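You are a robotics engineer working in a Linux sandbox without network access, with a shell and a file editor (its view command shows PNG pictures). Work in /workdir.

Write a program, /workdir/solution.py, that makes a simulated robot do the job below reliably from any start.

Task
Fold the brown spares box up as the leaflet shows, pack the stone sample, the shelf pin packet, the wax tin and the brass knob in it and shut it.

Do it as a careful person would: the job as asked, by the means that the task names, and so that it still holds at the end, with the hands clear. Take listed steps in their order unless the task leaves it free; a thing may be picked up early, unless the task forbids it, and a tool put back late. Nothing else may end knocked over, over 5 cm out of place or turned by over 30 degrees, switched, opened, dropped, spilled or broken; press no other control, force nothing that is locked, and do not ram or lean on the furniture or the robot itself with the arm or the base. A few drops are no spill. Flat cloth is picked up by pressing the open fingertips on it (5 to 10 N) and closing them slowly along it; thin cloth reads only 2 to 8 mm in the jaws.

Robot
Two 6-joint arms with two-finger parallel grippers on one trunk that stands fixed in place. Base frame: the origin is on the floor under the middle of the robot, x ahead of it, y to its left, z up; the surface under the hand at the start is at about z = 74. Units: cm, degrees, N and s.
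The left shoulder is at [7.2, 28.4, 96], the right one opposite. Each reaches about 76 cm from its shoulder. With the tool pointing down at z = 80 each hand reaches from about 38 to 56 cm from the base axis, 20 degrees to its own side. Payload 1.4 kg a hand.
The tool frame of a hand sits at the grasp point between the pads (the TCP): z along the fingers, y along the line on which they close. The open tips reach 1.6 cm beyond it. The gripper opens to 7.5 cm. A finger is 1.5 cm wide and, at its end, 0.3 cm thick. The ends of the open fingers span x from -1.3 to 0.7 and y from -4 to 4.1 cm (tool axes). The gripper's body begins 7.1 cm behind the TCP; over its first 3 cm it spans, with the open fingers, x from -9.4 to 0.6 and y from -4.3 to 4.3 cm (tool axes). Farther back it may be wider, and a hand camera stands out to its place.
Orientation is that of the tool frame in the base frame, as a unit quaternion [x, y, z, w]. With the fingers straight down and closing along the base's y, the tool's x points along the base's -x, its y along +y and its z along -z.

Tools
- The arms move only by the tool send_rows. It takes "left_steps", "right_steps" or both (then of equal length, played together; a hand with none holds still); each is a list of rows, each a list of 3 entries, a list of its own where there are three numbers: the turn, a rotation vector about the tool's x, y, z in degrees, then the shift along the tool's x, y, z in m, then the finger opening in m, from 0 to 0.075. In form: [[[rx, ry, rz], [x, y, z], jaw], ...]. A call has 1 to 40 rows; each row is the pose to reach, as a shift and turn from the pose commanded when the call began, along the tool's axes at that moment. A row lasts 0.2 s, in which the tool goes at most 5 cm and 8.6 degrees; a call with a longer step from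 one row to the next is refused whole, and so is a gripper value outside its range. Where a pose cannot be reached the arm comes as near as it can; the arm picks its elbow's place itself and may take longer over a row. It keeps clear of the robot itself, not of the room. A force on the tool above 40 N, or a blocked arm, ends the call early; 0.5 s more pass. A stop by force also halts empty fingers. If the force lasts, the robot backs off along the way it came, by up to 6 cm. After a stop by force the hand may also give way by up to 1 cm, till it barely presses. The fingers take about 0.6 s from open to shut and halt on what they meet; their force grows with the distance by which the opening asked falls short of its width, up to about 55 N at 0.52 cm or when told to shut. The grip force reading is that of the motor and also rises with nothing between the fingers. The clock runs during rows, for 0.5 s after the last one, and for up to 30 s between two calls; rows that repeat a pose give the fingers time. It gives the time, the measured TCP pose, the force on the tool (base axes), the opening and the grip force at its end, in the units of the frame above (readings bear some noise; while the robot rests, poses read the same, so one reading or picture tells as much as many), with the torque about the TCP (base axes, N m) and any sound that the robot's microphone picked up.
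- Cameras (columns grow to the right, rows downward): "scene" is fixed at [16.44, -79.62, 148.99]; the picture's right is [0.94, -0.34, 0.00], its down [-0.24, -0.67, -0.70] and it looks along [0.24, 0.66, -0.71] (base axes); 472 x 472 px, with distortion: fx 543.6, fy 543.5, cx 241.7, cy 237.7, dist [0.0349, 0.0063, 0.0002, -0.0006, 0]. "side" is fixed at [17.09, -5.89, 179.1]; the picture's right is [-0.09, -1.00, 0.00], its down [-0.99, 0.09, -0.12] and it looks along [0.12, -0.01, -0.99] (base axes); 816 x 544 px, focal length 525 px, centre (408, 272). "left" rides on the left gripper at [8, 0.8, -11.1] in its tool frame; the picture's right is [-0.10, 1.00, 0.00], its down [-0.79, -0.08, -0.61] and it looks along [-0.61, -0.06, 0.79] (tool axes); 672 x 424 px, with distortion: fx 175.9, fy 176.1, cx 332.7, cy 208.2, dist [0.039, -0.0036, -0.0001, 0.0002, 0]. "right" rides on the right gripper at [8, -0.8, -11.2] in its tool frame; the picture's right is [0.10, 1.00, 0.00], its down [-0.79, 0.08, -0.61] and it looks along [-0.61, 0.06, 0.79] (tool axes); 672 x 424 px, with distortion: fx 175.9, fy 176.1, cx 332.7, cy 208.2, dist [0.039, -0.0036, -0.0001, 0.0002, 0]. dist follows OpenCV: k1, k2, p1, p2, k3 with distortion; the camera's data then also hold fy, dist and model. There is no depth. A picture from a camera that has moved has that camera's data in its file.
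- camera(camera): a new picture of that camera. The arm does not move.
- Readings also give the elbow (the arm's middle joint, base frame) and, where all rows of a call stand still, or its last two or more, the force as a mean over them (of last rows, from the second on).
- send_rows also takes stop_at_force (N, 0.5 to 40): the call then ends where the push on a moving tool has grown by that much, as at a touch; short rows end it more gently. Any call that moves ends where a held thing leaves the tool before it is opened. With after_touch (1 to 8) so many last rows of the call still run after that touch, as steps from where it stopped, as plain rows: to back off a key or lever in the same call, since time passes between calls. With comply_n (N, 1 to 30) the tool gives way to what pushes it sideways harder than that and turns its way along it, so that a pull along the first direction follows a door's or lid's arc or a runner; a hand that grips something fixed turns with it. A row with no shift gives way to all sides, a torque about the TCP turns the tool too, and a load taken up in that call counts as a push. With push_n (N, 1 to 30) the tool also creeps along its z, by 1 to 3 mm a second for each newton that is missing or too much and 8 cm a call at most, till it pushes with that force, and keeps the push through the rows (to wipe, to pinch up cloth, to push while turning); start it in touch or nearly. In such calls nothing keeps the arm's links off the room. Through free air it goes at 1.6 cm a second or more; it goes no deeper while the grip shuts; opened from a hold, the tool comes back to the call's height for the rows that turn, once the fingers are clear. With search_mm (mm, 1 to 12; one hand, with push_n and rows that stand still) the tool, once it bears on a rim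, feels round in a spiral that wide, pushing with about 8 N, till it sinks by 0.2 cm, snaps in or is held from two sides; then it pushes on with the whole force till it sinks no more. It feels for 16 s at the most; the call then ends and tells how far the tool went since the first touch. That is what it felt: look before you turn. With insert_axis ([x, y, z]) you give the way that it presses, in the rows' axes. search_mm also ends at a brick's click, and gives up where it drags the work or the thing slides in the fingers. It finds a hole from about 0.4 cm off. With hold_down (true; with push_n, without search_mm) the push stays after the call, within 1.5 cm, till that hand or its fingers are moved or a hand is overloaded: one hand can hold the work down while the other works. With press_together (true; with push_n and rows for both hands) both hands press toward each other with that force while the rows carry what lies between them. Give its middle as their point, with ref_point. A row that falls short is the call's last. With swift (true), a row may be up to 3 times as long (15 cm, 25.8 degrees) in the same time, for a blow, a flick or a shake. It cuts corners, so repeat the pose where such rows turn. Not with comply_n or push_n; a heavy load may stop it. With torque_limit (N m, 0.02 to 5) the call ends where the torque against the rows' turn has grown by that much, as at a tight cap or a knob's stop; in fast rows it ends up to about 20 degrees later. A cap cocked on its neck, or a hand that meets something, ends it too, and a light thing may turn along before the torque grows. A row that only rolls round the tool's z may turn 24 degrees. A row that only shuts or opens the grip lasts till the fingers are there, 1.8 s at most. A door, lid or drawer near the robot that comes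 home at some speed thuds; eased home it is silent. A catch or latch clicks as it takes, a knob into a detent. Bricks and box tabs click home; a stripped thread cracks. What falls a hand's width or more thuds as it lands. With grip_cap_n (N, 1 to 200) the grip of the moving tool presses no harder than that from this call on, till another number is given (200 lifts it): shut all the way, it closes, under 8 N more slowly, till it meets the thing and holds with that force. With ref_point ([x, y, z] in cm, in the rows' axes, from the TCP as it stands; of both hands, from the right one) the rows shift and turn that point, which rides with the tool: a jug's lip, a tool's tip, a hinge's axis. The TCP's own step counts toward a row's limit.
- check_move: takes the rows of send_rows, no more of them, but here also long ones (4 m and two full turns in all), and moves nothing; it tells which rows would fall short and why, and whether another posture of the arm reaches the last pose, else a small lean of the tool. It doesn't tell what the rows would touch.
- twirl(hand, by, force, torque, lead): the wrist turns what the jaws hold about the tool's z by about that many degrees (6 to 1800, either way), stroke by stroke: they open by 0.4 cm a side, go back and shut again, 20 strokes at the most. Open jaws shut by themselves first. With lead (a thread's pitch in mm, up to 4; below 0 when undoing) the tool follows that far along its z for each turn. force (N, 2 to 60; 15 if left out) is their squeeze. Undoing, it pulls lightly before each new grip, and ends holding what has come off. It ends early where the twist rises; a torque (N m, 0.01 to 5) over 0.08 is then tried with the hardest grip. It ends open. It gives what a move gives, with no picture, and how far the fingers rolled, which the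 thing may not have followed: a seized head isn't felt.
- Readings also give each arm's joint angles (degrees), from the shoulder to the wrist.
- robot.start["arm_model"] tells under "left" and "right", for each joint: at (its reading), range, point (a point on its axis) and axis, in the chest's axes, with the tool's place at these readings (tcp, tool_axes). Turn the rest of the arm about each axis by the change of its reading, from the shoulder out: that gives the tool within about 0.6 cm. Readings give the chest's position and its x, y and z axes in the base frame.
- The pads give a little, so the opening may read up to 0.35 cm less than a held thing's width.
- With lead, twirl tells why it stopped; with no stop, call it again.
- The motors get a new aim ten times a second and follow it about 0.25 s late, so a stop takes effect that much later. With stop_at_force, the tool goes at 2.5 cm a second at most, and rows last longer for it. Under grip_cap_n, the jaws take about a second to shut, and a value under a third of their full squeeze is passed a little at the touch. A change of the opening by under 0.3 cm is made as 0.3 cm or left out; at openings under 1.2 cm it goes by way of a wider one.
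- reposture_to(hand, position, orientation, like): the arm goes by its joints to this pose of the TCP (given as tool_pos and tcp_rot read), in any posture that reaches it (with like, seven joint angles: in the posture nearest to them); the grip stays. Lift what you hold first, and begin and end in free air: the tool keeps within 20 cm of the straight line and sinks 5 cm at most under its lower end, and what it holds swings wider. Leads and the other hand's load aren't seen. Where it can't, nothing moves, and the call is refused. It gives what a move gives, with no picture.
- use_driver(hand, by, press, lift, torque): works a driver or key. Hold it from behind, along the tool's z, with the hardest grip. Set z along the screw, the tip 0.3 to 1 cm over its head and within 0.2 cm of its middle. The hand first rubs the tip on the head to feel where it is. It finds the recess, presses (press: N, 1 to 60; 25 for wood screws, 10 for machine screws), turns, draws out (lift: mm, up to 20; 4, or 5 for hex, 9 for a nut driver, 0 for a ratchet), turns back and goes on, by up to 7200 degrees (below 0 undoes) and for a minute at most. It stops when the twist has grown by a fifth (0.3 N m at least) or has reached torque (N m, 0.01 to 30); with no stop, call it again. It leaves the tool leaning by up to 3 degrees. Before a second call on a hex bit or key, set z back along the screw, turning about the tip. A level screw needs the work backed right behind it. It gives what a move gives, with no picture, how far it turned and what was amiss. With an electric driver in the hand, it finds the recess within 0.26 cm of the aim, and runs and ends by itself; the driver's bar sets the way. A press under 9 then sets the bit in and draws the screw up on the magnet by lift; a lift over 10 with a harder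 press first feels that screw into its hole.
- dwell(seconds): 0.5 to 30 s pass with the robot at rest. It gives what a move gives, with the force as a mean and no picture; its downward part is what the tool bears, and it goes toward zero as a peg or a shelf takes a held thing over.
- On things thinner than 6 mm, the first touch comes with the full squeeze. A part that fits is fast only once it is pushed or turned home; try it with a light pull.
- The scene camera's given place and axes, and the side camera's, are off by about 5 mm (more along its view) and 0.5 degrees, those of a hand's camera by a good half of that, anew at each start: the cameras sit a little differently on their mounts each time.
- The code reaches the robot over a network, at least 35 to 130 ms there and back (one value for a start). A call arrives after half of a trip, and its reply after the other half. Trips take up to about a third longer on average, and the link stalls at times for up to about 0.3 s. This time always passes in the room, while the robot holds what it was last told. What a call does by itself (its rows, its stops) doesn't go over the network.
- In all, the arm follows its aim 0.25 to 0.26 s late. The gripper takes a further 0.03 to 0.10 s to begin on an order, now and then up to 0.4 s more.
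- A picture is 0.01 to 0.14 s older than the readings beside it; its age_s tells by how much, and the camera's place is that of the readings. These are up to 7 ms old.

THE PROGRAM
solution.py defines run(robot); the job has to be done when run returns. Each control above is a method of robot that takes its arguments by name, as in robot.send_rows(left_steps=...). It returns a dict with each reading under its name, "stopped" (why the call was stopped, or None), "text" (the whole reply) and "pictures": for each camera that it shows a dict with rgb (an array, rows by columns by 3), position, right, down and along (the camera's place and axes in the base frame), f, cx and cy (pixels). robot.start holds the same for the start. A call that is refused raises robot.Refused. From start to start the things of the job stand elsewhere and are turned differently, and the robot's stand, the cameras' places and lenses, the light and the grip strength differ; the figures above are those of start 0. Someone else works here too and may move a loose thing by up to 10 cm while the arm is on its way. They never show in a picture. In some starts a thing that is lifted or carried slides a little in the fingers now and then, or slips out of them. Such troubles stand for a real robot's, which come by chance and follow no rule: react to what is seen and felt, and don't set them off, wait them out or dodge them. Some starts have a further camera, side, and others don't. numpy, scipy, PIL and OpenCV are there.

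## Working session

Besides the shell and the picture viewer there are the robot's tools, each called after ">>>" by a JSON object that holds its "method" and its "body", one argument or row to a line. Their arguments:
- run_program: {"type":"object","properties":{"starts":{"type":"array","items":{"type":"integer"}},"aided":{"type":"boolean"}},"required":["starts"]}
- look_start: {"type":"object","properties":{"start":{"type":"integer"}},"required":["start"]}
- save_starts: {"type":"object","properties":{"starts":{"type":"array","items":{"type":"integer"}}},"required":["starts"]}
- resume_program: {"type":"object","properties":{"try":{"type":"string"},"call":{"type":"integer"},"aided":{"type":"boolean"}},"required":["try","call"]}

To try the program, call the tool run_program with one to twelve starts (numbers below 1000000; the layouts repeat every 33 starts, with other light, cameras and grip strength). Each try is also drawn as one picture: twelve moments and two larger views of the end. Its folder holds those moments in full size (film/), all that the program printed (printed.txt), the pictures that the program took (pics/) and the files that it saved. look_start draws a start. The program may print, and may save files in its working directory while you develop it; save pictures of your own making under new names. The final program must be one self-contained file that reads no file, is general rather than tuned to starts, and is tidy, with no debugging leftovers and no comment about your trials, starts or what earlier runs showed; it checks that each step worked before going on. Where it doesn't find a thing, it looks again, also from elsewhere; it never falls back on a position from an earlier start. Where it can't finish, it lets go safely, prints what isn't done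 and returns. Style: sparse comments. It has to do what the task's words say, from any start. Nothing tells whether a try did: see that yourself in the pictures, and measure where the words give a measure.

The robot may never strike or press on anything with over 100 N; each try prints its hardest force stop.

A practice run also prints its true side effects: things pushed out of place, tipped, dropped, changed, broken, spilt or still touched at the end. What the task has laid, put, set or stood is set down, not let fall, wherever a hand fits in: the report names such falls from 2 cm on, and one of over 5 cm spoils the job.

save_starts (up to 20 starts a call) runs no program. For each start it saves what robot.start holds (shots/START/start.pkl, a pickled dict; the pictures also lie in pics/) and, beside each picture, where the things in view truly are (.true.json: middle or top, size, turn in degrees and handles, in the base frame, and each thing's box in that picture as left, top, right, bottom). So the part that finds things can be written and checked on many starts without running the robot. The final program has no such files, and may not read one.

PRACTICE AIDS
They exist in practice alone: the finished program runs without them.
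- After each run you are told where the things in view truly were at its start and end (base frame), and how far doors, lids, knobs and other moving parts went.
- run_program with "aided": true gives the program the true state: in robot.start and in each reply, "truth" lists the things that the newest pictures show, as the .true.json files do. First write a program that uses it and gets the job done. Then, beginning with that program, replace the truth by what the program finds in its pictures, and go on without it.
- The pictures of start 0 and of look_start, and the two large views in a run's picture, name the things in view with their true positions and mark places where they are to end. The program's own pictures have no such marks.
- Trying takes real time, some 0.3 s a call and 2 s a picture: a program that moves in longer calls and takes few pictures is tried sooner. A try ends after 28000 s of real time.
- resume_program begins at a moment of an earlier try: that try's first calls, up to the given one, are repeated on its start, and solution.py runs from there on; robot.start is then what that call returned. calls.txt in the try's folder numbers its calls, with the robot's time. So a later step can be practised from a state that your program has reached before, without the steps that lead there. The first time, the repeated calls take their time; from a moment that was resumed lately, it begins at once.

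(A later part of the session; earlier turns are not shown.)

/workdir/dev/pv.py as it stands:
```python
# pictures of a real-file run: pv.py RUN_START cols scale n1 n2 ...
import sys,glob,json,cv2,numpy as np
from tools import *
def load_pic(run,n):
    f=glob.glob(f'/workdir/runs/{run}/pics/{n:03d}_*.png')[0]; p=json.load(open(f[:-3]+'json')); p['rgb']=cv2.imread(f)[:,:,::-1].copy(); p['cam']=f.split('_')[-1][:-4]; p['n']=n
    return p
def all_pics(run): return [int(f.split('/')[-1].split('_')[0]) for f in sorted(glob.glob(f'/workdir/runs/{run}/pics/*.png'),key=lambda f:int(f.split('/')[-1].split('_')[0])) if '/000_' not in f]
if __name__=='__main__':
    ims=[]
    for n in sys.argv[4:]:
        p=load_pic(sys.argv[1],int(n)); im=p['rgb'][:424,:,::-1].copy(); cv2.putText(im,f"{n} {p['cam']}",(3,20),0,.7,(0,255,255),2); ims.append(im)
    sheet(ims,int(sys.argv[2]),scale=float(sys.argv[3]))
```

View /workdir/v/a.png

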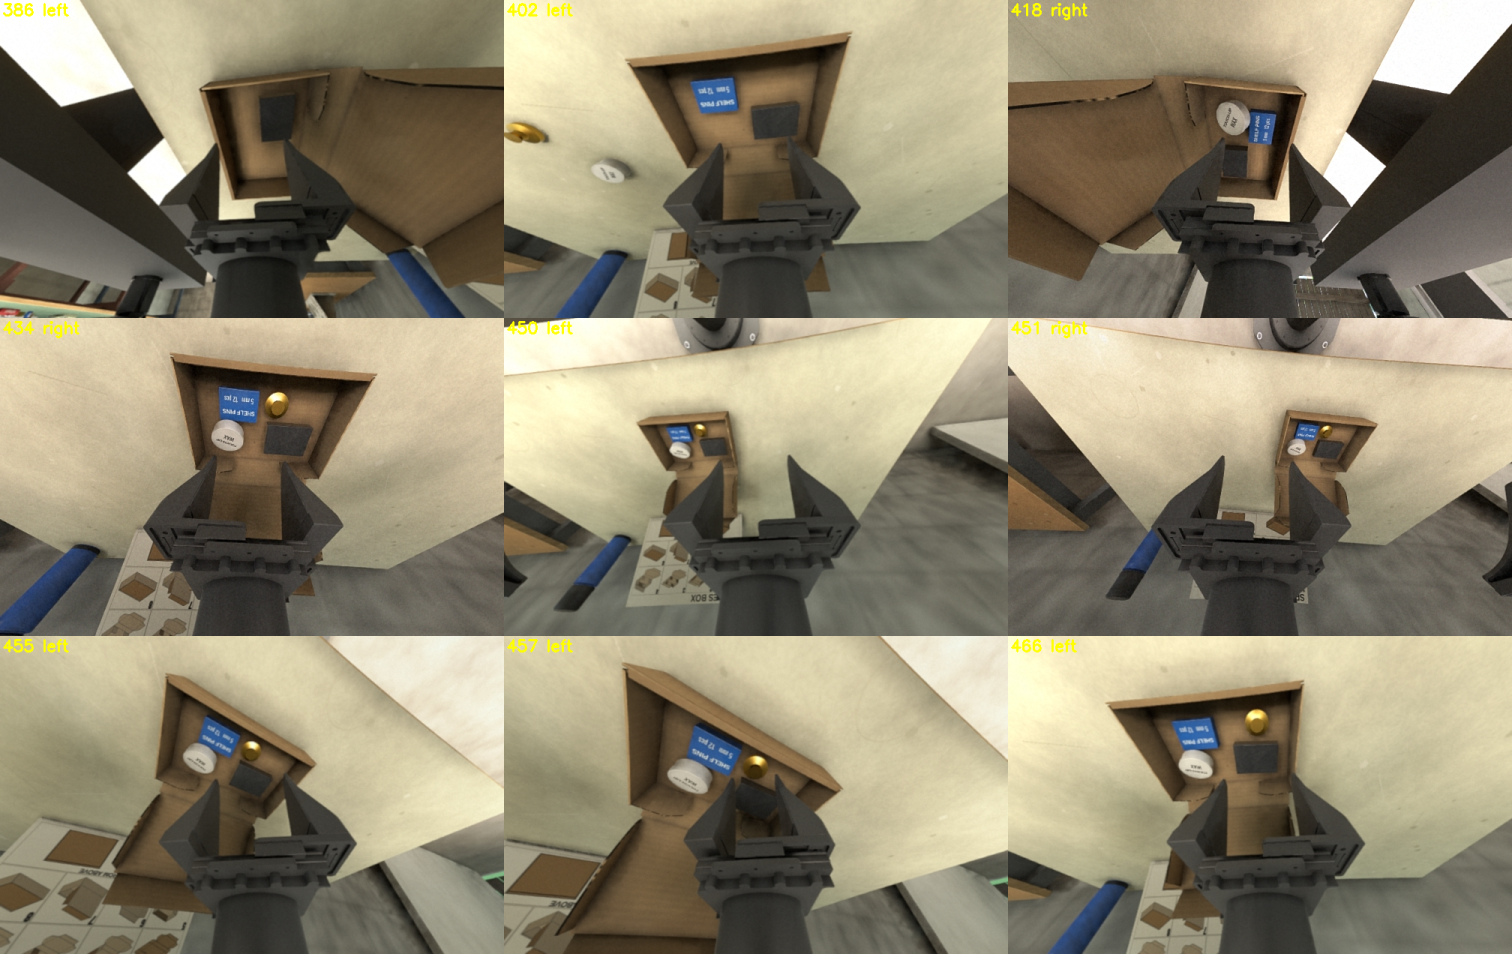

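```bash
cd /workdir; grep -n -B3 -A16 "^THINGS" src/*.py; grep -n "stop\|force" runs/087_start99/calls.txt | head; cat runs/087_start99/printed.txt; ls runs/087_start99/film | head -20
```

```text
src/c_vision.py-270-# size: width (in the jaws), length, height; pinch: height of the fingertips, least and most opening, force in N;
src/c_vision.py-271-# slot: the X of its row in the box, and the turn of the hand there
src/c_vision.py-272-Thing = namedtuple('Thing', 'size round pinch slot')
src/c_vision.py:273:THINGS = {
src/c_vision.py-274-    'stone sample': Thing((5, 7, 1.8), False, (0.5, 4.4, 5.4, 25), (2.4, 90)),
src/c_vision.py-275-    'shelf pin packet': Thing((5.4, 4, 1.8), False, (0.5, 3.4, 5.8, 8), (-2.9, 0)),
src/c_vision.py-276-    'wax tin': Thing((5, 5, 1.9), True, (0.5, 4.4, 5.4, 15), (2.4, 90)),
src/c_vision.py-277-    'brass knob': Thing((3.4, 3.4, 2), True, (1.15, 1.1, 3.6, 20), (-2.9, 0)),
src/c_vision.py-278-}
src/c_vision.py-279-
src/c_vision.py-280-
src/c_vision.py-281-def likeness(view, name=None):
src/c_vision.py-282-    """How much each pixel has the thing's colour (0 to 1); with no name, that of the table or the card."""
src/c_vision.py-283-    red, yellow, light = cv2.split(view.cues)
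src/c_vision.py-284-    grey = ramp(abs(red + 0.02), 0.2, 0.1) * ramp(yellow, -0.03, -0.1)
src/c_vision.py-285-    if name == 'stone sample':
src/c_vision.py-286-        ground = likeness(view)
src/c_vision.py-287-        darker = cv2.blur(ground * light, (101, 101)) / (cv2.blur(ground, (101, 101)) + 1e-4) - light
src/c_vision.py-288-        like = np.maximum(grey * ramp(darker, 0, 0.15), 0.65 * ramp(darker, 0.7, 1) * ramp(abs(red), 0.14, 0.08))
src/c_vision.py-289-    elif name == 'shelf pin packet':
a move was stopped: stopped in row 5 (right hand): the force on the tool passed its limit at 40 N (the readings are from after the stop); the commanded pose is now the measured one
The box is folded, packed and shut.
00_0s.png
01_69s.png
02_117s.png
03_193s.png
04_277s.png
05_416s.png
06_508s.png
07_672s.png
08_784s.png
09_954s.png
10_1081s.png
11_1153s.png
```

```bash
cd /workdir; cat src/d_cell.py
```

```text
# ---------------------------------------------------------------- moving and looking

WORLD = np.eye(4)
Shot = namedtuple('Shot', 'camera view nominal q reading')
Sighting = namedtuple('Sighting', 'shot placing camera weight')
ARM_SPREAD = [1, 1, 1, 4, 4, 4] + [0.25] * 3 + [0.3] * 3 + [0.4, 0.4, 1, 0.5]


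def at(R, p, jaw=None):
    return pose(R, p), jaw


class Cell:
    """The two arms and the cameras, with what is known of the box."""

    def __init__(self, robot):
        self.robot = robot
        self.arms = {hand: Arm(hand, robot.start) for hand in HANDS}
        self.scene_errors, self.whites = np.zeros(6), {}
        self.sightings, self.placings = [], []
        self.box, self.angles, self.clicks = WORLD, {}, 0
        self.things, self.table, self.limit, self.place = {}, None, None, None
        self.dead_ends, self.doubts = [], {name: [] for name in THINGS}

    def call(self, control, **arguments):
        try:
            reply = getattr(self.robot, control)(**arguments)
        except self.robot.Refused as refusal:
            for arm in self.arms.values():
                arm.resync()
            raise Unreachable(f'{control} was refused: {refusal}') from None
        for arm in self.arms.values():
            arm.read(reply)
        self.clicks += sum(line.count('click') for line in reply['text'].splitlines() if line.startswith('heard'))
        return reply

    def wait(self, seconds):
        self.call('dwell', seconds=seconds)

    def jump(self, hand, P):
        """Goes through free air to a pose in the base frame, which also sets the commanded pose anew."""
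        arm = self.arms[hand]
        q = arm.solve(P, arm.q)
        tool = arm.chain(q)[0]
        self.call('reposture_to', hand=hand, position=tool[:3, 3].tolist(),
                  orientation=Rotation.from_matrix(tool[:3, :3]).as_quat().tolist())
        arm.sent, arm.q_sent, arm.aim, arm.heading, arm.offset = tool, q, P, np.zeros(6), np.zeros(3)

    def plan(self, ways, speed=4, spin=10, jaw_speed=OPEN, solve=Arm.solve):
        """Rows that take the hands, in step, along straight lines through their (pose, jaw) waypoints."""
        rows = [{hand: (self.arms[hand].aim, self.arms[hand].q_sent, self.arms[hand].jaw) for hand in ways}]
        for i in range(max(map(len, ways.values()))):
            legs, n = {}, 1
            for hand, way in ways.items():
                (A, _, jaw), (B, to_jaw) = rows[-1][hand], way[min(i, len(way) - 1)]
                to_jaw = jaw if to_jaw is None else to_jaw
                legs[hand] = A, B, jaw, to_jaw
                n = max(n, *apart(A, B) / (speed, spin), abs(to_jaw - jaw) / jaw_speed)
            for k in sweep(0, 1, 1.001 / n)[1:]:
                row = {}
                for hand, (A, B, jaw, to_jaw) in legs.items():
                    arm, P = self.arms[hand], blend(A, B, k)
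                    row[hand] = P, solve(arm, shift(*arm.offset) @ P, rows[-1][hand][1]), jaw + (to_jaw - jaw) * k
                rows.append(row)
        return rows[1:]

    def move_both(self, ways, frame=None, speed=3, spin=6, jaw_speed=2, hold=0, **options):
        """Moves the hands through waypoints, which are in the box frame unless another is given."""
        frame = self.box if frame is None else frame
        rows = self.plan({hand: [(frame @ P, jaw) for P, jaw in way] for hand, way in ways.items()},
                         speed, spin, jaw_speed, Arm.solve_near)
        rows += rows[-1:] * hold
        while rows:
            steps = {hand + '_steps': self.steps(hand, rows[:40]) for hand in ways}
            reply = self.call('send_rows', **steps, **options)
            stopped = reply['stopped'] or ('out of reach' if 'out of reach' in reply['text'] else None)
            if not stopped:
                rows = rows[40:]
                continue
            for hand in ways:
                self.arms[hand].resync()
                if not reply['stopped']:
                    self.dead_ends.append(self.arms[hand].aim)
            reached = re.search(r'row (\d+)', stopped)
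            if 'left the tool' not in stopped or not reached:
                raise (Trouble if reply['stopped'] else Unreachable)(f'a move was stopped: {stopped}')
            rest = rows[max(int(reached[1]) - 1, 0):] or rows[-1:]
            ways = {hand: [row[hand][::2] for row in rest] for hand in ways}
            rows = self.plan(ways, speed, spin, OPEN, Arm.solve_near)

    def reaches(self, ways, frame=WORLD):
        try:
            self.plan({hand: [(frame @ P, jaw) for P, jaw in way] for hand, way in ways.items()})
        except Unreachable:
            return False
        return True

    def move(self, hand, *way, **how):
        self.move_both({hand: way}, **how)

    def steps(self, hand, rows):
        arm = self.arms[hand]
        origin = inv(arm.sent)
        poses = [origin @ arm.command(*row[hand]) for row in rows]
        return [[turn_of(D[:3, :3]).tolist(), (D[:3, 3] / 100).tolist(), float(np.clip(row[hand][2], 0, OPEN)) / 100]
                for D, row in zip(poses, rows)]

    def settle(self, hand, gain=1.0, limit=2.0):
        """Moves on by what the hand is short of its aim."""
        arm = self.arms[hand]
        arm.trim(gain, limit)
        self.move(hand, (arm.aim, None), frame=WORLD, hold=1)

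    def relax(self, *hands):
        for arm in map(self.arms.get, hands):
            arm.aim, arm.offset = shift(*arm.offset) @ arm.aim, np.zeros(3)

    def aim(self, hand):
        return inv(self.box) @ self.arms[hand].aim

    def tip(self, hand):
        return (inv(self.box) @ self.arms[hand].now())[:3, 3]

    def camera_of(self, shot, errors=None):
        if shot.camera == 'scene':
            return nudged(shot.nominal, self.scene_errors if errors is None else errors)
        arm = self.arms[shot.camera]
        return arm.true_camera(shot.q, shot.reading, shot.nominal, arm.errors if errors is None else errors)

    def shoot(self, camera):
        picture = self.robot.camera(camera=camera)['pictures'][camera]
        hidden = [BEAM]
        for hand, arm in self.arms.items():
            gripper, links = arm.silhouette()
            hidden += gripper if hand == camera else gripper + links
        arm = self.arms.get(camera)
        shot = Shot(camera, None, camera_pose(picture), arm and arm.q, arm and arm.reading)
        view = View(picture, self.camera_of(shot), hidden, self.whites.get(camera))
        self.whites[camera] = view.white
        return shot._replace(view=view)

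    def views(self, cameras=('scene', *HANDS)):
        return [self.shoot(camera).view for camera in cameras]

    def calibrate(self, shots):
        """Takes shots of the flat blank where it now lies, and fits the errors of arms and cameras to all so far."""
        earlier = self.sightings
        self.placings.append([*self.box[:2, 3], yaw_of(self.box)])
        for rough in (True, False):
            self.sightings = list(earlier)
            for shot in shots:
                shot.view.camera = self.camera_of(shot)
                good, due = align(shot.view, self.box, rough)
                if good > max(25, 0.55 * due):
                    spread = 2 * shot.view.spread + np.diag(np.repeat([0.08, 0.2], 3) ** 2)
                    self.sightings.append(Sighting(shot._replace(view=None), len(self.placings) - 1,
                                                   inv(self.box) @ shot.view.camera, inv(np.linalg.cholesky(spread))))
            self.fit_errors()
        for shot in shots:
            shot.view.camera = self.camera_of(shot)
        seen = [s.shot.camera for s in self.sightings[len(earlier):]]
        if min(seen.count(hand) for hand in HANDS) < 2:
            raise Trouble('the flat box is not seen well enough')

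    def fit_errors(self):
        def split(x):
            return dict(zip((*HANDS, 'scene'), np.split(x[:38], (16, 32)))), x[38:].reshape(-1, 3)

        def misses(x):
            errors, placings = split(x)
            seen = [s.weight @ difference(flat(*placings[s.placing]) @ s.camera,
                                          self.camera_of(s.shot, errors[s.shot.camera])) for s in self.sightings]
            seen = [miss / (1 + miss @ miss / 30) ** 0.25 for miss in seen]
            return np.concatenate([*seen, x[:38] / (ARM_SPREAD * 2 + [0.6] * 6), (x[38:] - start[38:]) / 10])

        start = np.concatenate([arm.errors for arm in self.arms.values()] + [self.scene_errors, *self.placings])
        errors, placings = split(least_squares(misses, start, ftol=1e-3, max_nfev=15).x)
        for hand, arm in self.arms.items():
            arm.errors = errors[hand]
            arm.aim = arm.true_tool(arm.q_sent, arm.chain(arm.q_sent)[0], arm.errors) @ TIP
        self.scene_errors, self.placings = errors['scene'], list(placings)
        self.box = flat(*placings[-1])


def ready(cell):
    """Both hands beside the box, looking at it."""
    cell.relax(*HANDS)
    cell.move_both({hand: [at(lean(hand, 10, 0, 90), (34, g * 21, TABLE + 13), OPEN)] for hand, g in SIDE.items()},
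                   WORLD, hold=1)


def room_at(cell, P, jaw=OPEN):
    return card_distance(placed(cell.box, cell.angles), apply(P, gripper_skin(round(jaw)))).min()


def way_round(cell, hand, P, jaw):
    """Waypoints in the base frame that take the gripper to P, clear of the card."""
    arm, found = cell.arms[hand], []
    wide = max(jaw, arm.jaw)
    enough = min(2, room_at(cell, arm.aim, wide) - 0.2, room_at(cell, P, wide) - 0.2)
    for aside, up in (0, 0), (0, 5), (6, 3), (8, 9), (13, 0), (14, 8):
        D = shift(0, SIDE[hand] * aside, up)
        for way in [P], [D @ arm.aim, P], [D @ P, P], [D @ arm.aim, D @ P, P]:
            if len(way) > 1 if aside or up else len(way) == 1:
                try:
                    rows = cell.plan({hand: [(Q, jaw) for Q in way]}, 3)
                except Unreachable:
                    continue
                found.append((min(room_at(cell, row[hand][0], wide) for row in rows), [(Q, jaw) for Q in way]))
                if found[-1][0] > enough:
                    return found[-1][1]
    return max(found, key=lambda f: f[0])[1] if found else [(P, jaw)]


def travel(cell, goals, frame=None, **how):
    """Takes each hand round the box to its (pose, jaw)."""
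    frame = cell.box if frame is None else frame
    cell.move_both({hand: way_round(cell, hand, frame @ P, jaw) for hand, (P, jaw) in goals.items()}, WORLD, **how)


def tour(cell, stops, frame=None, hands=HANDS):
    """Shots from mirrored stops (lean angles, place)."""
    shots = []
    for angles, (x, y, z) in stops:
        goals = {hand: at(lean(hand, *angles), (x, SIDE[hand] * y, z), OPEN) for hand in hands}
        with suppress(Unreachable):
            travel(cell, goals, frame, hold=1)
        shots += [cell.shoot(hand) for hand in hands]
    return shots


def locate(cell, views, spans, *guesses):
    """Fits the box to the views, from the angles so far or from guesses; looks wider if it has been moved."""
    cameras = [view.camera for view in views]

    def fit(box, angles):
        for view, camera in zip(views, cameras):
            view.camera = camera
        box, angles, support = fit_box(views, box, angles, spans)
        good, due = sum(support.values())
        return 2 * good - due, good / (due + 20), box, angles, support

    fits = []
    for angles in *guesses, cell.angles:
        if not fits or fits[-1][1] < 0.88:
            fits.append(fit(cell.box, angles))
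    if max(f[1] for f in fits) < 0.65:
        around = [cell.box @ pose(rz(yaw), (x, y, 0)) for x in range(-12, 13, 3) for y in range(-12, 13, 3)
                  for yaw in range(-36, 37, 12)]
        for angles in *guesses, cell.angles:
            fits.append(fit(max(around, key=lambda P: area_score(views, placed(P, angles))), angles))
    _, share, box, angles, support = max(fits, key=lambda f: f[0])
    if share < 0.45:
        raise Trouble('the box is not seen well enough')
    cell.box, cell.angles = flat(*box[:2, 3], yaw_of(box)), angles
    return support
```

```bash
cd /workdir; cat src/g_walls.py
```

```text
# ---------------------------------------------------------------- folding the walls

SPRING_BACK = 0.58
EAR_IN = 76
# the range of angles to search, the angle that a fold should leave, and the least that will do
Crease = namedtuple('Crease', 'low high likely least', defaults=(None, -180))
FROM_SIDE = (35, 0, 90), (0, 14, 12)
FROM_FRONT = (10, 25, 0), (-4, 12, 12)


def measure(cell, creases, views):
    hoped = {name: crease.likely for name, crease in creases.items() if crease.likely is not None}
    locate(cell, views, {name: crease[:2] for name, crease in creases.items()}, {**cell.angles, **hoped})


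def look(cell, creases, stops=(FROM_SIDE, FROM_FRONT), hands=HANDS):
    """Measures the box's pose and the creases. Gives those that are not folded far enough."""
    cell.relax(*hands)
    middle = flat(np.clip(cell.box[0, 3], 33, 43), np.clip(cell.box[1, 3], -6, 6), 0)
    views = [shot.view for shot in tour(cell, stops, middle, hands)] + cell.views(['scene'])
    try:
        measure(cell, creases, views)
    except Trouble:
        measure(cell, creases, [shot.view for shot in tour(cell, SURVEY, WORLD, hands)] + cell.views(['scene']))
    return [name for name, crease in creases.items() if cell.angles[name] < crease.least]


def pinch(along, broad, p):
    """A fingertip pose at p, from the way the fingers point and the way their broad side goes."""
    z = np.array(along) / norm(along)
    y = np.cross(broad, z)
    y /= norm(y)
    return pose(np.c_[np.cross(y, z), y, z], p)


def drawn_back(P, distance):
    return P @ shift(z=-distance)


def astride(hand, x, z, jaw, finger=0, pitch=0, y=3, roll=18):
    """The jaws close along the box's X. (x, z) is their middle, or the tip of the near (-1) or far (1) finger."""
    middle = np.array([x, SIDE[hand] * y, z]) - finger * jaw / 2 * np.array([cos(pitch), 0, sin(pitch)])
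    return at(ry(-pitch) @ lean(hand, roll, 0, 90), middle, jaw)


def shut_on_card(cell, hand, *way, force=200, most=0.45):
    cell.move(hand, *way, (way[-1][0], 0), speed=2, hold=3, grip_cap_n=force)
    if not 0.04 < cell.arms[hand].width < most:
        raise Trouble(f'the {hand} hand did not get hold of the card')


def outside(cell, hand, P, distance):
    """A pose within reach that is drawn back from P in the plane of the card."""
    poses = [drawn_back(P @ pose(ry(a)), d) for d in (distance, distance - 2) for a in (0, -12, 12)]
    return next((Q for Q in poses if cell.reaches({hand: [(Q, None)]}, cell.box)), poses[0])


def take_card(cell, hand, P, force=200, gap=4, most=0.45):
    """Comes in along the fingers and pinches the card at P."""
    travel(cell, {hand: (outside(cell, hand, P, 8), gap)})
    shut_on_card(cell, hand, (P, gap), force=force, most=most)


def let_go(cell, hand, gap=3, distance=8):
    P = cell.aim(hand)
    cell.move(hand, (P, gap), hold=1)
    cell.relax(hand)
    cell.move(hand, (outside(cell, hand, P, distance), gap), grip_cap_n=200)


def side_grip(cell, hand, x, pitch=0, angle=88):
    g, name = SIDE[hand], hand + ' side'
    return frames({name: angle})[name] @ pinch((sin(pitch), -g * cos(pitch), 0), (1, 0, 0), (x, g * 12.6, CARD / 2))


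def tipped_forward(angle, pivot=-6.95):
    return shift(angle / 8, 0, min(angle / 25, 1)) @ about(ry(-angle), (pivot, 0, 0))


def slide_to(cell, hand, place):
    """Moves the box, which this hand holds, along the table."""
    P, cell.box = cell.aim(hand), place
    cell.move(hand, (P, 0), speed=1, spin=3, hold=1)
    cell.settle(hand)


def keep_in_place(cell, slack):
    """Brings the box to its place if it is not there."""
    if cell.angles.get('right side', 0) < 60:
        lay_out(cell)
    elif not is_in_place(cell, slack):
        take_card(cell, 'right', side_grip(cell, 'right', 0, 0, 86))
        slide_to(cell, 'right', cell.place)
        let_go(cell, 'right')
        look(cell, {})


def is_cramped(cell):
    """Whether the leaflet keeps the flat box too near the robot for work at its front."""
    return cell.place[0, 3] < LEAST_X


def hold_out(cell, hand, G, force):
    """Holds the box by a side. A cramped box is carried out, so that its lid leans on the leaflet."""
    take_card(cell, hand, G, 40 if is_cramped(cell) else force)
    if is_cramped(cell):
        pivot = -6.95 if min(cell.angles[h + ' front ear'] for h in HANDS) > 60 else -12.6
        way = [(tipped_forward(a, pivot) @ G, 0) for a in sweep(0, 24, 6)]
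        cell.move(hand, *way)
        cell.box = WORK_PLACE
        cell.move(hand, *way[::-1], speed=1, spin=3, hold=1)
        cell.settle(hand)


def put_back(cell, hand):
    if is_cramped(cell):
        slide_to(cell, hand, cell.place)
    let_go(cell, hand)


def fold_side(cell, attempt, hand):
    """Levers the side's edge off the table with one finger, then pushes the side over till it stays upright."""
    g, other, R = SIDE[hand], OTHER[hand], lean(hand, 55)
    rest = cell.angles.get(hand + ' side', 0)

    def tip(y, z):
        return at(R, (0, g * y, z) - R[:, 1] * g * 2, 4)

    def arc(r, start, end):
        return [tip(10.1 + r * cos(a), r * sin(a)) for a in sweep(start, end, 8)]

    def press(z):
        return at(lean(other, 15), (0, -g * 3, z), 0)

    keep_in_place(cell, 2)
    cell.move_both({hand: [tip(17, 8), tip(17, 4)], other: [press(10), press(1.2)]}, hold=1, grip_cap_n=200)
    cell.move(other, press(-0.3), speed=0.7, hold=1)
    bear_down(cell, {other: [(cell.arms[other].aim, 0)]}, 18)
    cell.move(hand, tip(16.2, 1.2))
    cell.move(hand, tip(16.2, -0.8), speed=0.7, hold=1)
    table = -0.8 - cell.arms[hand].miss()[2]
    if rest < 15:
        low, deep = table - 0.35, (0, 0.15, -0.15, 0.3, 0)[attempt]
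        cell.move(hand, tip(16, low), tip(14.85 - deep, low), tip(14.25 - deep, low + 0.55), *arc(4.25 - deep, 8, 32),
                  *arc(4.5, 40, 80), tip(16.5, 5), speed=0.8)
    fold = 156 + (min(2 * attempt + 88 - rest, 12) if rest > 70 else 0)
    cell.move(hand, tip(16.5, table + 0.25), tip(14, table + 0.25), speed=1)
    cell.move(hand, *arc(4, 15, fold), hold=1)
    cell.wait(6)
    cell.move(hand, *arc(4, 130, 60), tip(16, 9))
    cell.relax(other)
    cell.move(other, press(11))


def fold_ear(cell, hand, end, fold):
    """Pinches the ear and turns it about its crease."""
    g, name, e = SIDE[hand], f'{hand} {end} ear', 1 if end == 'back' else -1
    rest = cell.angles[name]

    def grip(a):
        G = pinch((e * sin(slant), -g * cos(slant), 0), (e, 0, 0), (e * 9.4, g * 13.3, CARD / 2))
        return frames({hand + ' side': 86, name: a})[name] @ G

    for slant, least in ((0, 28), (8, 33), (8, 38), (15, 44)) if end == 'front' else ((4, rest), (9, rest)):
        start = max(rest, least)
        around = pose(grip(start)[:3, :3], grip(rest)[:3, 3])
        above = [(drawn_back(grip(90 if end == 'front' else start), 7), 7), (drawn_back(around, 6), 7)]
        if cell.reaches({hand: above + [(shift(-0.1) @ around, 7), (grip(start), 3)]}, cell.box):
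            break
    cell.move(hand, *above)
    while fold > 134 and not cell.reaches({hand: [(grip(a), 0) for a in sweep(start, fold + 0.5, 20)]}, cell.box):
        fold -= 2
    shut_on_card(cell, hand, (around, 7), (grip(start), 3), force=20)
    cell.move(hand, *[(grip(a), 0) for a in sweep(start, fold, 6.5)], spin=7)
    cell.wait(5)
    cell.move(hand, *[(grip(a), 0) for a in sweep(fold, SPRING_BACK * fold, 6.5)], spin=7)
    let_go(cell, hand, 2.5)


def fold_ears(cell, attempt, hand, ends):
    other = OTHER[hand]
    keep_in_place(cell, 0.5 if attempt else 1)
    ends = [end for end in ends if cell.angles[f'{hand} {end} ear'] < EAR_IN]
    (hold_out if 'front' in ends else take_card)(cell, other, side_grip(cell, other, -1, 0, 84), 20)
    for end in ends:
        fold_ear(cell, hand, end, 146 + 2 * min(attempt, 2))
    cell.move(hand, (shift(0, SIDE[hand] * 6, 1) @ cell.aim(hand), None))
    cell.move(other, (side_grip(cell, other, -1, 0, 96), 0), hold=2)
    put_back(cell, other)


def tip_forward(cell, attempt, hand):
    """Tips the box onto its front, which creases the front wall and lifts its edge off the table."""
    G, most = side_grip(cell, hand, 0, -12, 86), 55 + 4 * min(attempt, 3)

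    def tipped(a, box):
        return blend(box, WORK_PLACE, ramp(a, 10, 35)) @ tipped_forward(a) @ G, 0

    take_card(cell, hand, G)
    cell.move(hand, *[tipped(a, cell.box) for a in sweep(5, most, 5)], frame=WORLD)
    cell.wait(4)
    cell.box = cell.place
    cell.move(hand, *[tipped(a, cell.box) for a in sweep(most - 5, 3, 5)], frame=WORLD)
    let_go(cell, hand)


def hold_down(cell, hand):
    """Holds the box by a side, pressing it on the table."""
    G = side_grip(cell, hand, 2.8, 0, 89)
    hold_out(cell, hand, G, 40)
    cell.move(hand, (drawn_back(G, -0.5), 0))


def crease_top(cell, attempt, hand):
    """Pinches the inner wall and bends it over the front wall till it keeps a square fold."""
    def near(x, z, jaw=7.4, pitch=0):
        return astride(hand, x, z, jaw, -1, pitch, 0, 33)

    def bent(front, tilt, wall=5.25):
        return near(-6.95 - wall * cos(front) + 2.6 * sin(tilt), 0.1 + wall * sin(front) + 2.6 * cos(tilt), 0, -tilt)

    keep_in_place(cell, 0.5 if attempt else 1)
    front, top = cell.angles['front'], cell.angles.get('top', 0)
    hold_down(cell, OTHER[hand])
    travel(cell, {hand: astride(hand, -8, 13, 7.4, 0, 0, 10, 33)})
    if top < 30:
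        ways = [[near(x, z, 7.4, pitch) for z in (9, 2.3)]
                for x, pitch in ((-18.3, 0), (-18.3, -4), (-18.1, -7), (-17.9, -9), (-17.6, -10))]
        cell.move(hand, *next((way for way in ways if cell.reaches({hand: way}, cell.box)), ways[-1]))
        cell.move(hand, *[near(-6.95 - 10.6 * cos(a), 10.7 * sin(a) - np.interp(a, (20, 62), (1.4, 2.7)))
                          for a in range(22, 95, 8)], speed=1.5)
        cell.move(hand, near(-6.6, 7.95, 0), jaw_speed=1, hold=2, grip_cap_n=200)
        cell.move(hand, *[bent(*a, 4.8) for a in ((100, 15), (100, 30), (80, 34))], speed=1)
    else:
        take_card(cell, hand, bent(front, front + top - 90)[0], gap=5)
    cell.move(hand, bent(55, 40, 4.9), bent(30, 47, 4.9), bent(8, 53, 5), bent(-8, 55, 5), speed=1, hold=1)
    cell.wait(5)
    cell.move(hand, bent(20, 50), bent(40, 50), bent(56, 50), bent(34, 33), speed=1)
    let_go(cell, hand)
    put_back(cell, OTHER[hand])


def roll_inner(cell, hand):
    """One finger stands the front wall up, the other rolls the inner wall down behind the ears."""
    arm = cell.arms[hand]

    def near(x, z, jaw=7.4, pitch=0):
        return astride(hand, x, z, jaw, -1, pitch)

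    cell.move(hand, near(-13.4, 10.5), near(-13.4, 1.3), grip_cap_n=30)
    cell.move(hand, *[near(-7.05 - 5.3 * cos(a), max(1.3, 5.3 * sin(a) - 1.2)) for a in range(30, 88, 8)], speed=1)
    for stop in ((-7.3, 4.3, 7.4, 38), (-7.3, 4.3, 7.4, 38), (-7.4, 4.2, 4.6, 38), (-7.3, 4, 4.4, 18),
                 (-7.2, 3.6, 4.2, 4), (-7.1, 2.8, 3.5), (-7.05, 2.2, 2.7), (-7.05, 1.8, 1.6)):
        arm.trim(0.7, 1.6)
        cell.move(hand, near(*stop), speed=1, jaw_speed=0.5, stop_at_force=25)
        if arm.width > stop[2] + 0.7:
            raise Trouble('the inner wall jams')


def latch_inner(cell, attempt, hand):
    """Squeezes the doubled wall and drags its inner side down till both tabs click into the floor."""
    keep_in_place(cell, 1)
    hold_down(cell, OTHER[hand])
    travel(cell, {hand: astride(hand, -10, 13, 7.4, y=12)})
    if cell.angles['front'] < 80:
        cell.clicks = 0
        roll_inner(cell, hand)
    else:
        cell.move(hand, astride(hand, -6.3, 9, 4), astride(hand, -6.3, 2.5, 4))
    for y, force in (3, 12), (3, 17), (5.5, 14), (2, 22):
        if cell.clicks >= 2:
            break

        def wall(z, jaw):
            return astride(hand, -6.65, z, jaw, y=y)
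        cell.relax(hand)
        cell.move(hand, wall(1.7, 2.4), wall(0.6, 2.4), speed=1, jaw_speed=1, hold=1)
        cell.move(hand, wall(0.8, 1.4), wall(1.4, 0.6), wall(1.9, 0), speed=0.3, hold=3, grip_cap_n=25)
        cell.move(hand, wall(1.9, 0), hold=2, grip_cap_n=force)
        cell.move(hand, wall(0, 0), speed=0.3, hold=1)
        cell.move(hand, wall(0.6, 0), wall(0.6, 2.4))
    let_go(cell, hand, 3, 9)
    put_back(cell, OTHER[hand])


def fold_till(cell, creases, action, *arguments, stops=(FROM_SIDE, FROM_FRONT), done=lambda: True):
    """Tries a fold, with a look after each try."""
    for attempt in range(5):
        try:
            action(cell, attempt, *arguments)
        except Trouble as trouble:
            print(trouble)
            withdraw(cell)
            with suppress(Trouble):
                measure(cell, creases, cell.views())
        short = look(cell, creases, stops)
        if not short and done():
            return
    raise Trouble(f'the {(short or list(creases))[0]} does not stay folded')


def put_side_up(cell, hand):
    creases = {hand + ' side': Crease(0, 110, 87, 82), hand + ' front ear': Crease(-40, 5),
               hand + ' back ear': Crease(-40, 5)}
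    fold_till(cell, creases, fold_side, hand)


def put_ears_in(cell, hand, ends=('back', 'front')):
    creases = {f'{hand} {end} ear': Crease(-40, 110, 85, EAR_IN) for end in ends}
    fold_till(cell, {**creases, 'left side': Crease(70, 100), 'right side': Crease(70, 100)}, fold_ears, hand, ends)


def put_back_ears_in(cell):
    """A cramped box needs both back ears in before its lid can be lifted."""
    for hand in HANDS if is_cramped(cell) else ():
        put_ears_in(cell, hand, ['back'])


def start_front(cell):
    fold_till(cell, {'front': Crease(0, 50, 24, 16), 'right side': Crease(70, 100)}, tip_forward, 'right')


def start_inner(cell):
    fold_till(cell, {'front': Crease(5, 60, 25), 'top': Crease(0, 120, 82, 70)}, crease_top, 'left')


def put_front_up(cell):
    creases = {'front': Crease(10, 100, 90, 84), 'top': Crease(60, 110, 90), 'inner': Crease(-10, 110, 90)}
    fold_till(cell, creases, latch_inner, 'left', done=lambda: cell.clicks >= 2)
    cell.angles.update(top=90, inner=90)
```

```bash
cd /workdir; awk '{printf "%s:%s ", $1, substr($4,1,1)} END{print ""}' runs/087_start99/calls.txt | fold -w 220; ls runs/087_start99/pics | grep png | sed 's/.png//' | tr '\n' ' '
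```

```text
1:r 2:r 3:c 4:s 5:c 6:c 7:s 8:c 9:c 10:s 11:c 12:c 13:s 14:c 15:c 16:c 17:s 18:s 19:c 20:s 21:c 22:s 23:s 24:s 25:s 26:s 27:s 28:s 29:c 30:s 31:s 32:c 33:s 34:c 35:s 36:s 37:s 38:s 39:s 40:s 41:s 42:c 43:s 44:s 45:s 46:s
 47:s 48:s 49:s 50:s 51:s 52:s 53:s 54:s 55:s 56:s 57:c 58:c 59:c 60:s 61:s 62:s 63:s 64:s 65:s 66:s 67:s 68:s 69:s 70:s 71:s 72:s 73:s 74:s 75:c 76:c 77:c 78:s 79:s 80:s 81:s 82:s 83:s 84:s 85:s 86:s 87:s 88:s 89:s 90:s
 91:c 92:c 93:c 94:s 95:s 96:s 97:s 98:s 99:s 100:s 101:s 102:s 103:s 104:s 105:s 106:s 107:s 108:s 109:s 110:s 111:c 112:c 113:c 114:s 115:s 116:s 117:s 118:s 119:s 120:s 121:s 122:s 123:s 124:s 125:s 126:s 127:s 128:c 
129:c 130:c 131:s 132:s 133:s 134:s 135:s 136:s 137:s 138:s 139:s 140:s 141:s 142:s 143:s 144:s 145:c 146:c 147:c 148:s 149:s 150:s 151:s 152:s 153:s 154:s 155:s 156:s 157:s 158:s 159:s 160:c 161:c 162:c 163:s 164:c 165:
c 166:s 167:c 168:c 169:s 170:c 171:c 172:s 173:c 174:c 175:s 176:c 177:c 178:s 179:c 180:c 181:s 182:c 183:s 184:s 185:s 186:s 187:s 188:s 189:s 190:s 191:s 192:r 193:s 194:r 195:c 196:c 197:c 198:s 199:c 200:c 201:s 20
2:c 203:c 204:c 205:s 206:s 207:s 208:s 209:s 210:s 211:s 212:s 213:d 214:s 215:s 216:s 217:c 218:c 219:s 220:c 221:c 222:c 223:s 224:s 225:s 226:s 227:s 228:s 229:s 230:s 231:d 232:s 233:s 234:s 235:c 236:c 237:s 238:c 
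239:c 240:c 241:s 242:s 243:s 244:s 245:s 246:s 247:s 248:s 249:s 250:d 251:s 252:s 253:s 254:c 255:c 256:s 257:c 258:c 259:c 260:s 261:s 262:s 263:s 264:s 265:s 266:s 267:c 268:c 269:s 270:c 271:c 272:c 273:s 274:s 275:
s 276:s 277:s 278:d 279:s 280:s 281:s 282:s 283:s 284:s 285:s 286:s 287:s 288:s 289:c 290:c 291:s 292:c 293:c 294:c 295:s 296:s 297:s 298:s 299:s 300:d 301:s 302:s 303:s 304:s 305:s 306:s 307:s 308:s 309:s 310:s 311:c 31
2:c 313:s 314:c 315:c 316:c 317:s 318:s 319:s 320:s 321:s 322:s 323:s 324:s 325:d 326:s 327:s 328:s 329:s 330:s 331:s 332:s 333:s 334:s 335:s 336:c 337:c 338:s 339:c 340:c 341:c 342:s 343:s 344:s 345:s 346:s 347:s 348:s 
349:s 350:d 351:s 352:s 353:s 354:s 355:s 356:s 357:s 358:s 359:s 360:s 361:c 362:c 363:s 364:c 365:c 366:c 367:s 368:s 369:s 370:d 371:s 372:s 373:s 374:s 375:c 376:c 377:s 378:c 379:c 380:c 381:s 382:s 383:s 384:s 385:
s 386:s 387:s 388:s 389:s 390:s 391:s 392:s 393:d 394:s 395:s 396:s 397:s 398:s 399:s 400:s 401:s 402:c 403:c 404:s 405:c 406:c 407:c 408:s 409:s 410:s 411:s 412:s 413:s 414:s 415:s 416:s 417:s 418:s 419:s 420:s 421:s 42
2:s 423:s 424:s 425:s 426:s 427:s 428:s 429:s 430:s 431:s 432:s 433:s 434:s 435:s 436:s 437:c 438:c 439:s 440:c 441:c 442:c 443:s 444:s 445:s 446:s 447:s 448:s 449:s 450:s 451:s 452:s 453:s 454:s 455:d 456:s 457:s 458:s 
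459:s 460:s 461:c 462:c 463:s 464:c 465:c 466:c 467:s 468:s 469:s 470:s 471:s 472:s 473:c 474:s 475:c 476:c 477:s 478:s 479:s 480:s 481:s 482:s 483:s 484:s 485:d 486:s 487:s 488:c 489:s 490:c 491:c 492:s 493:s 494:s 495:
s 496:s 497:s 498:s 499:s 500:d 501:s 502:s 503:c 504:s 505:c 506:c 507:s 508:s 509:s 510:s 511:s 512:d 513:s 514:s 515:s 516:s 517:s 518:d 519:s 520:s 521:s 522:s 523:s 524:s 525:c 526:c 527:s 528:c 529:c 530:c 531:s 53
2:s 533:c 534:s 535:c 536:s 537:s 538:c 539:s 540:c 541:s 542:s 543:s 544:s 545:s 546:s 547:s 548:s 549:s 550:c 551:s 552:s 553:c 554:s 555:c 556:s 557:s 558:s 559:s 560:s 561:s 562:s 563:s 564:s 565:c 566:s 567:s 568:c 
569:s 570:c 571:s 572:s 573:s 574:s 575:s 576:s 577:s 578:s 579:s 580:c 581:s 582:s 583:c 584:s 585:c 586:s 587:s 588:s 589:s 590:s 591:s 592:s 593:s 594:s 595:c 596:s 597:s 598:c 599:c 600:s 601:c 602:c 603:c 604:s 605:
s 606:s 607:s 608:s 609:s 610:s 611:s 612:s 613:c 614:c 615:s 616:s 617:s 618:s 619:s 620:s 621:s 622:s 623:s 624:s 625:s 626:s 627:d 628:s 629:d 630:s 631:c 632:c 633:s 634:c 635:c 636:s 637:c 638:c 639:c 640:s 641:s 64
2:s 643:r 644:s 645:r 
000_left 000_right 000_scene 000_side 003_scene 005_left 006_right 008_left 009_right 012_left 013_right 015_left 016_right 017_scene 021_left 024_left 034_left 038_left 040_left 051_left 070_scene 071_left 072_right 092_scene 093_left 094_right 111_scene 112_left 113_right 134_scene 135_left 136_right 153_scene 154_left 155_right 172_scene 173_left 174_right 188_scene 189_left 190_right 192_left 193_right 195_left 196_right 198_left 199_right 201_left 202_right 205_left 206_right 208_left 209_right 211_scene 225_scene 226_left 227_right 229_left 230_right 232_left 233_right 234_scene 249_left 250_right 252_left 253_right 254_scene 268_left 269_right 272_left 273_right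 274_scene 289_left 290_right 292_left 293_right 294_scene 302_left 303_right 305_left 306_right 307_scene 325_left 326_right 328_left 329_right 330_scene 348_left 349_right 351_left 352_right 353_scene 374_left 375_right 377_left 378_right 379_scene 400_left 401_right 403_left 404_right 405_scene 414_left 415_right 417_left 418_right 419_scene 442_left 443_right 445_left 446_right 447_scene 478_left 479_right 481_left 482_right 483_scene 503_left 504_right 506_left 507_right 508_scene 515_right 517_right 518_scene 530_left 532_left 533_scene 545_right 547_right 548_scene 567_left 568_right 570_left 571_right 572_scene 575_left 577_left 580_left 582_left 592_left 595_left 597_left 608_left 611_right 613_right 623_right 626_right 628_right 639_right 642_left 643_right 645_left 646_right 647_scene 657_right 658_scene 675_left 676_right 678_left 679_right 681_left 682_right 683_scene 
```

```bash
cd /workdir; awk 'NR>=181 && NR<=218 {printf "%s:%s:%s ", $1,$2,substr($4,1,3)} END{print ""}' runs/087_start99/calls.txt; sed -n 1,200p src/f_blank.py; cd dev; python3 pv.py 087_start99 3 .75 211 225 227 234 254 250
```

```text
181:261.6:sen 182:261.6:cam 183:268.9:sen 184:270.3:sen 185:271.4:sen 186:272.2:sen 187:273.5:sen 188:275.1:sen 189:276.6:sen 190:278.4:sen 191:283.3:sen 192:284.0:rep 193:288.2:sen 194:289.0:rep 195:289.0:cam 196:289.1:cam 197:289.2:cam 198:292.6:sen 199:292.6:cam 200:292.7:cam 201:296.5:sen 202:296.6:cam 203:296.7:cam 204:296.7:cam 205:300.6:sen 206:301.9:sen 207:302.9:sen 208:303.7:sen 209:305.0:sen 210:310.2:sen 211:312.6:sen 212:317.2:sen 213:323.7:dwe 214:326.9:sen 215:328.3:sen 216:332.3:sen 217:332.3:cam 218:332.4:cam 


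# ---------------------------------------------------------------- laying the blank out

MIDDLE = shift(6)
WORK_PLACE, LEAST_X = flat(39.2, 0, 0), 38.2


def survey(cell):
    """Finds the blank, the things and the free table, and learns the errors of the arms."""
    for hand in sorted(HANDS, key=lambda h: SIDE[h] * cell.arms[h].reading[1, 3]):
        cell.jump(hand, pose(DOWN, (30, SIDE[hand] * 20, 97)))
    shots = [cell.shoot('scene')] + tour(cell, SURVEY, WORLD) + [cell.shoot('scene')]
    views = [shot.view for shot in shots]

    def fit(box):
        total = 0
        for shot in shots:
            shot.view.camera = cell.camera_of(shot)
            good, due = align(shot.view, box, True)
            total += 2 * good - due
        return total
    cell.box = max(blank_guesses(views), key=fit)
    cell.calibrate(shots)
    cell.limit = leaflet_foot(views, far_extent(cell.box, {}) - 1) - 0.9
    cell.place = flat(min(WORK_PLACE[0, 3], cell.limit - far_extent(WORLD, {})), 0, 0)
    cell.things = {name: find_thing(views, name) for name in THINGS}
    cell.table = table_map(views, TABLE_GRID)
    for name, where in cell.things.items():
        if where is not None:
            cell.table |= norm(TABLE_GRID - where[:3, 3], axis=2) < radius(name) + 3


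def is_in_place(cell, slack=1.0):
    x, y, _, _, _, yaw = difference(cell.place, cell.box) / slack
    return -0.6 < x < 1.5 and abs(y) < 2.5 and abs(yaw) < 3.5


def stroke(box, goal, limit, most):
    """Poses of the blank on its way toward the goal, turning by so much at the most."""
    swing = np.clip(wrap(yaw_of(goal) - yaw_of(box)), -most, most)
    a, b = (box @ MIDDLE)[:2, 3], (goal @ MIDDLE)[:2, 3]
    path = [flat(*a + k * (b - a), yaw_of(box) + k * swing) @ inv(MIDDLE) for k in np.linspace(0, 1, 9)]
    return [box] + [shift(min(0, limit - far_extent(P, {}))) @ P for P in path[1:]]


def clear_table(cell):
    """Sets aside what lies where the blank and the hands will go, or is awkward to reach."""
    path = [cell.box]
    for _ in range(4):
        path += stroke(path[-1], cell.place, cell.limit, 56)
    swept = [placed(P, {}) for P in path]
    missing = [name for name, P in cell.things.items() if P is None]
    if missing:
        search(cell, missing)
    cell.move_both({hand: [home(hand, OPEN)] for hand in HANDS}, WORLD)
    for name in sorted(THINGS, key=lambda n: -abs(cell.things[n][1, 3])):
        p = cell.things[name][:2, 3]
        if not is_aside(p, radius(name), swept) or norm(abs(p) - (6, 30)) > 46:
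            park(cell, name, swept)


def press_spots(path, least):
    """Pairs of spots on the blank, the widest first, that the hands may follow side by side along the path."""
    spots, panels = table_grid((-15, 28), (-13, 14), 2, -TABLE).reshape(-1, 3), placed(WORLD, {})
    for a in range(0, 360, 45):
        spots = spots[card_distance(panels, spots + (1.9 * cos(a), 1.9 * sin(a), 0)) < 0.3]
    tracks = np.array([apply(P, spots)[:, :2] for P in path])
    left, right = (np.flatnonzero(((tracks[..., 0] > 28) & (norm(tracks - (4, g * 26), axis=2) < 47)).all(0))
                   for g in SIDE.values())
    between = tracks[:, left, None] - tracks[:, None, right]
    span = norm(between[0], axis=2) * (between[..., 1].min(0) > 13)
    pairs = sorted(np.argwhere(span > least), key=lambda ij: -span[tuple(ij)])
    return [{'left': spots[left[i]], 'right': spots[right[j]]} for i, j in pairs[:200:25]]


def bear_down(cell, ways, force):
    """Feels for the card with the fingertips, and presses on it with about this force."""
    arms = [cell.arms[hand] for hand in ways]
    for _ in range(8):
        short = [force - arm.force[2] if arm.miss()[2] + arm.offset[2] < -0.08 else force for arm in arms]
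        if max(map(abs, short)) < 0.35 * force:
            return
        for arm, missing in zip(arms, short):
            arm.offset[2] = max(arm.offset[2] - missing / 45, -2)
        cell.move_both(ways, WORLD, hold=1)


def drag(cell, goal):
    """One stroke toward the goal with two fingertips pressed on the flat blank."""
    def ways(poses, *heights):
        return {hand: [at(lean(hand, 15), apply(P, spots[hand]) + (0, 0, z), 0) for P in poses for z in heights]
                for hand in HANDS}

    for most, least in (56, 26), (42, 26), (28, 24), (14, 20), (0, 13):
        path = stroke(cell.box, goal, cell.limit, most)
        for spots in press_spots(path, least):
            if cell.reaches(ways(path[:1], 7, 0)) and cell.reaches(ways(path, -1)):
                break
        else:
            continue
        break
    else:
        raise Trouble('the flat box is out of reach')
    cell.move_both(ways(path[:1], 7, 1.5), WORLD, hold=2, grip_cap_n=200)
    cell.move_both(ways(path[:1], 0), WORLD, speed=0.7, hold=1)
    for part in path[:4], path[3:7], path[6:]:
        bear_down(cell, ways(part[:1], 0), 11)
        cell.move_both(ways(part, 0), WORLD, speed=1.2, hold=1)
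    for arm in cell.arms.values():
        arm.offset[:2] = arm.miss()[:2].clip(-1.8, 1.8)
    with suppress(Unreachable):
        cell.move_both(ways(path[-1:], 0), WORLD, hold=1)
    cell.relax(*HANDS)
    cell.move_both(ways(path[-1:], 1, 5), WORLD)
    cell.box = path[-1]


def lay_out(cell):
    """Slides and turns the blank to the place where both hands can work on it."""
    for strokes in range(14):
        if is_in_place(cell, 2 if strokes < 9 else 3):
            return
        drag(cell, cell.place)
        ready(cell)
        locate(cell, cell.views(), {})
    raise Trouble('the flat box does not slide into place')


CLOSE_UPS = [((10, 0, 0), (-4, 12, 16)), ((45, -10, 0), (-2, 12, 8)), ((20, 10, 45), (0, 12, 10)),
             ((15, 0, 90), (-4, 13, 8)), ((5, 10, 10), (4, 9, 9)), ((30, 0, -20), (-2, 9, 10))]


def close_look(cell):
    shots = tour(cell, CLOSE_UPS)
    ready(cell)
    cell.calibrate(shots + [cell.shoot('scene')])
```

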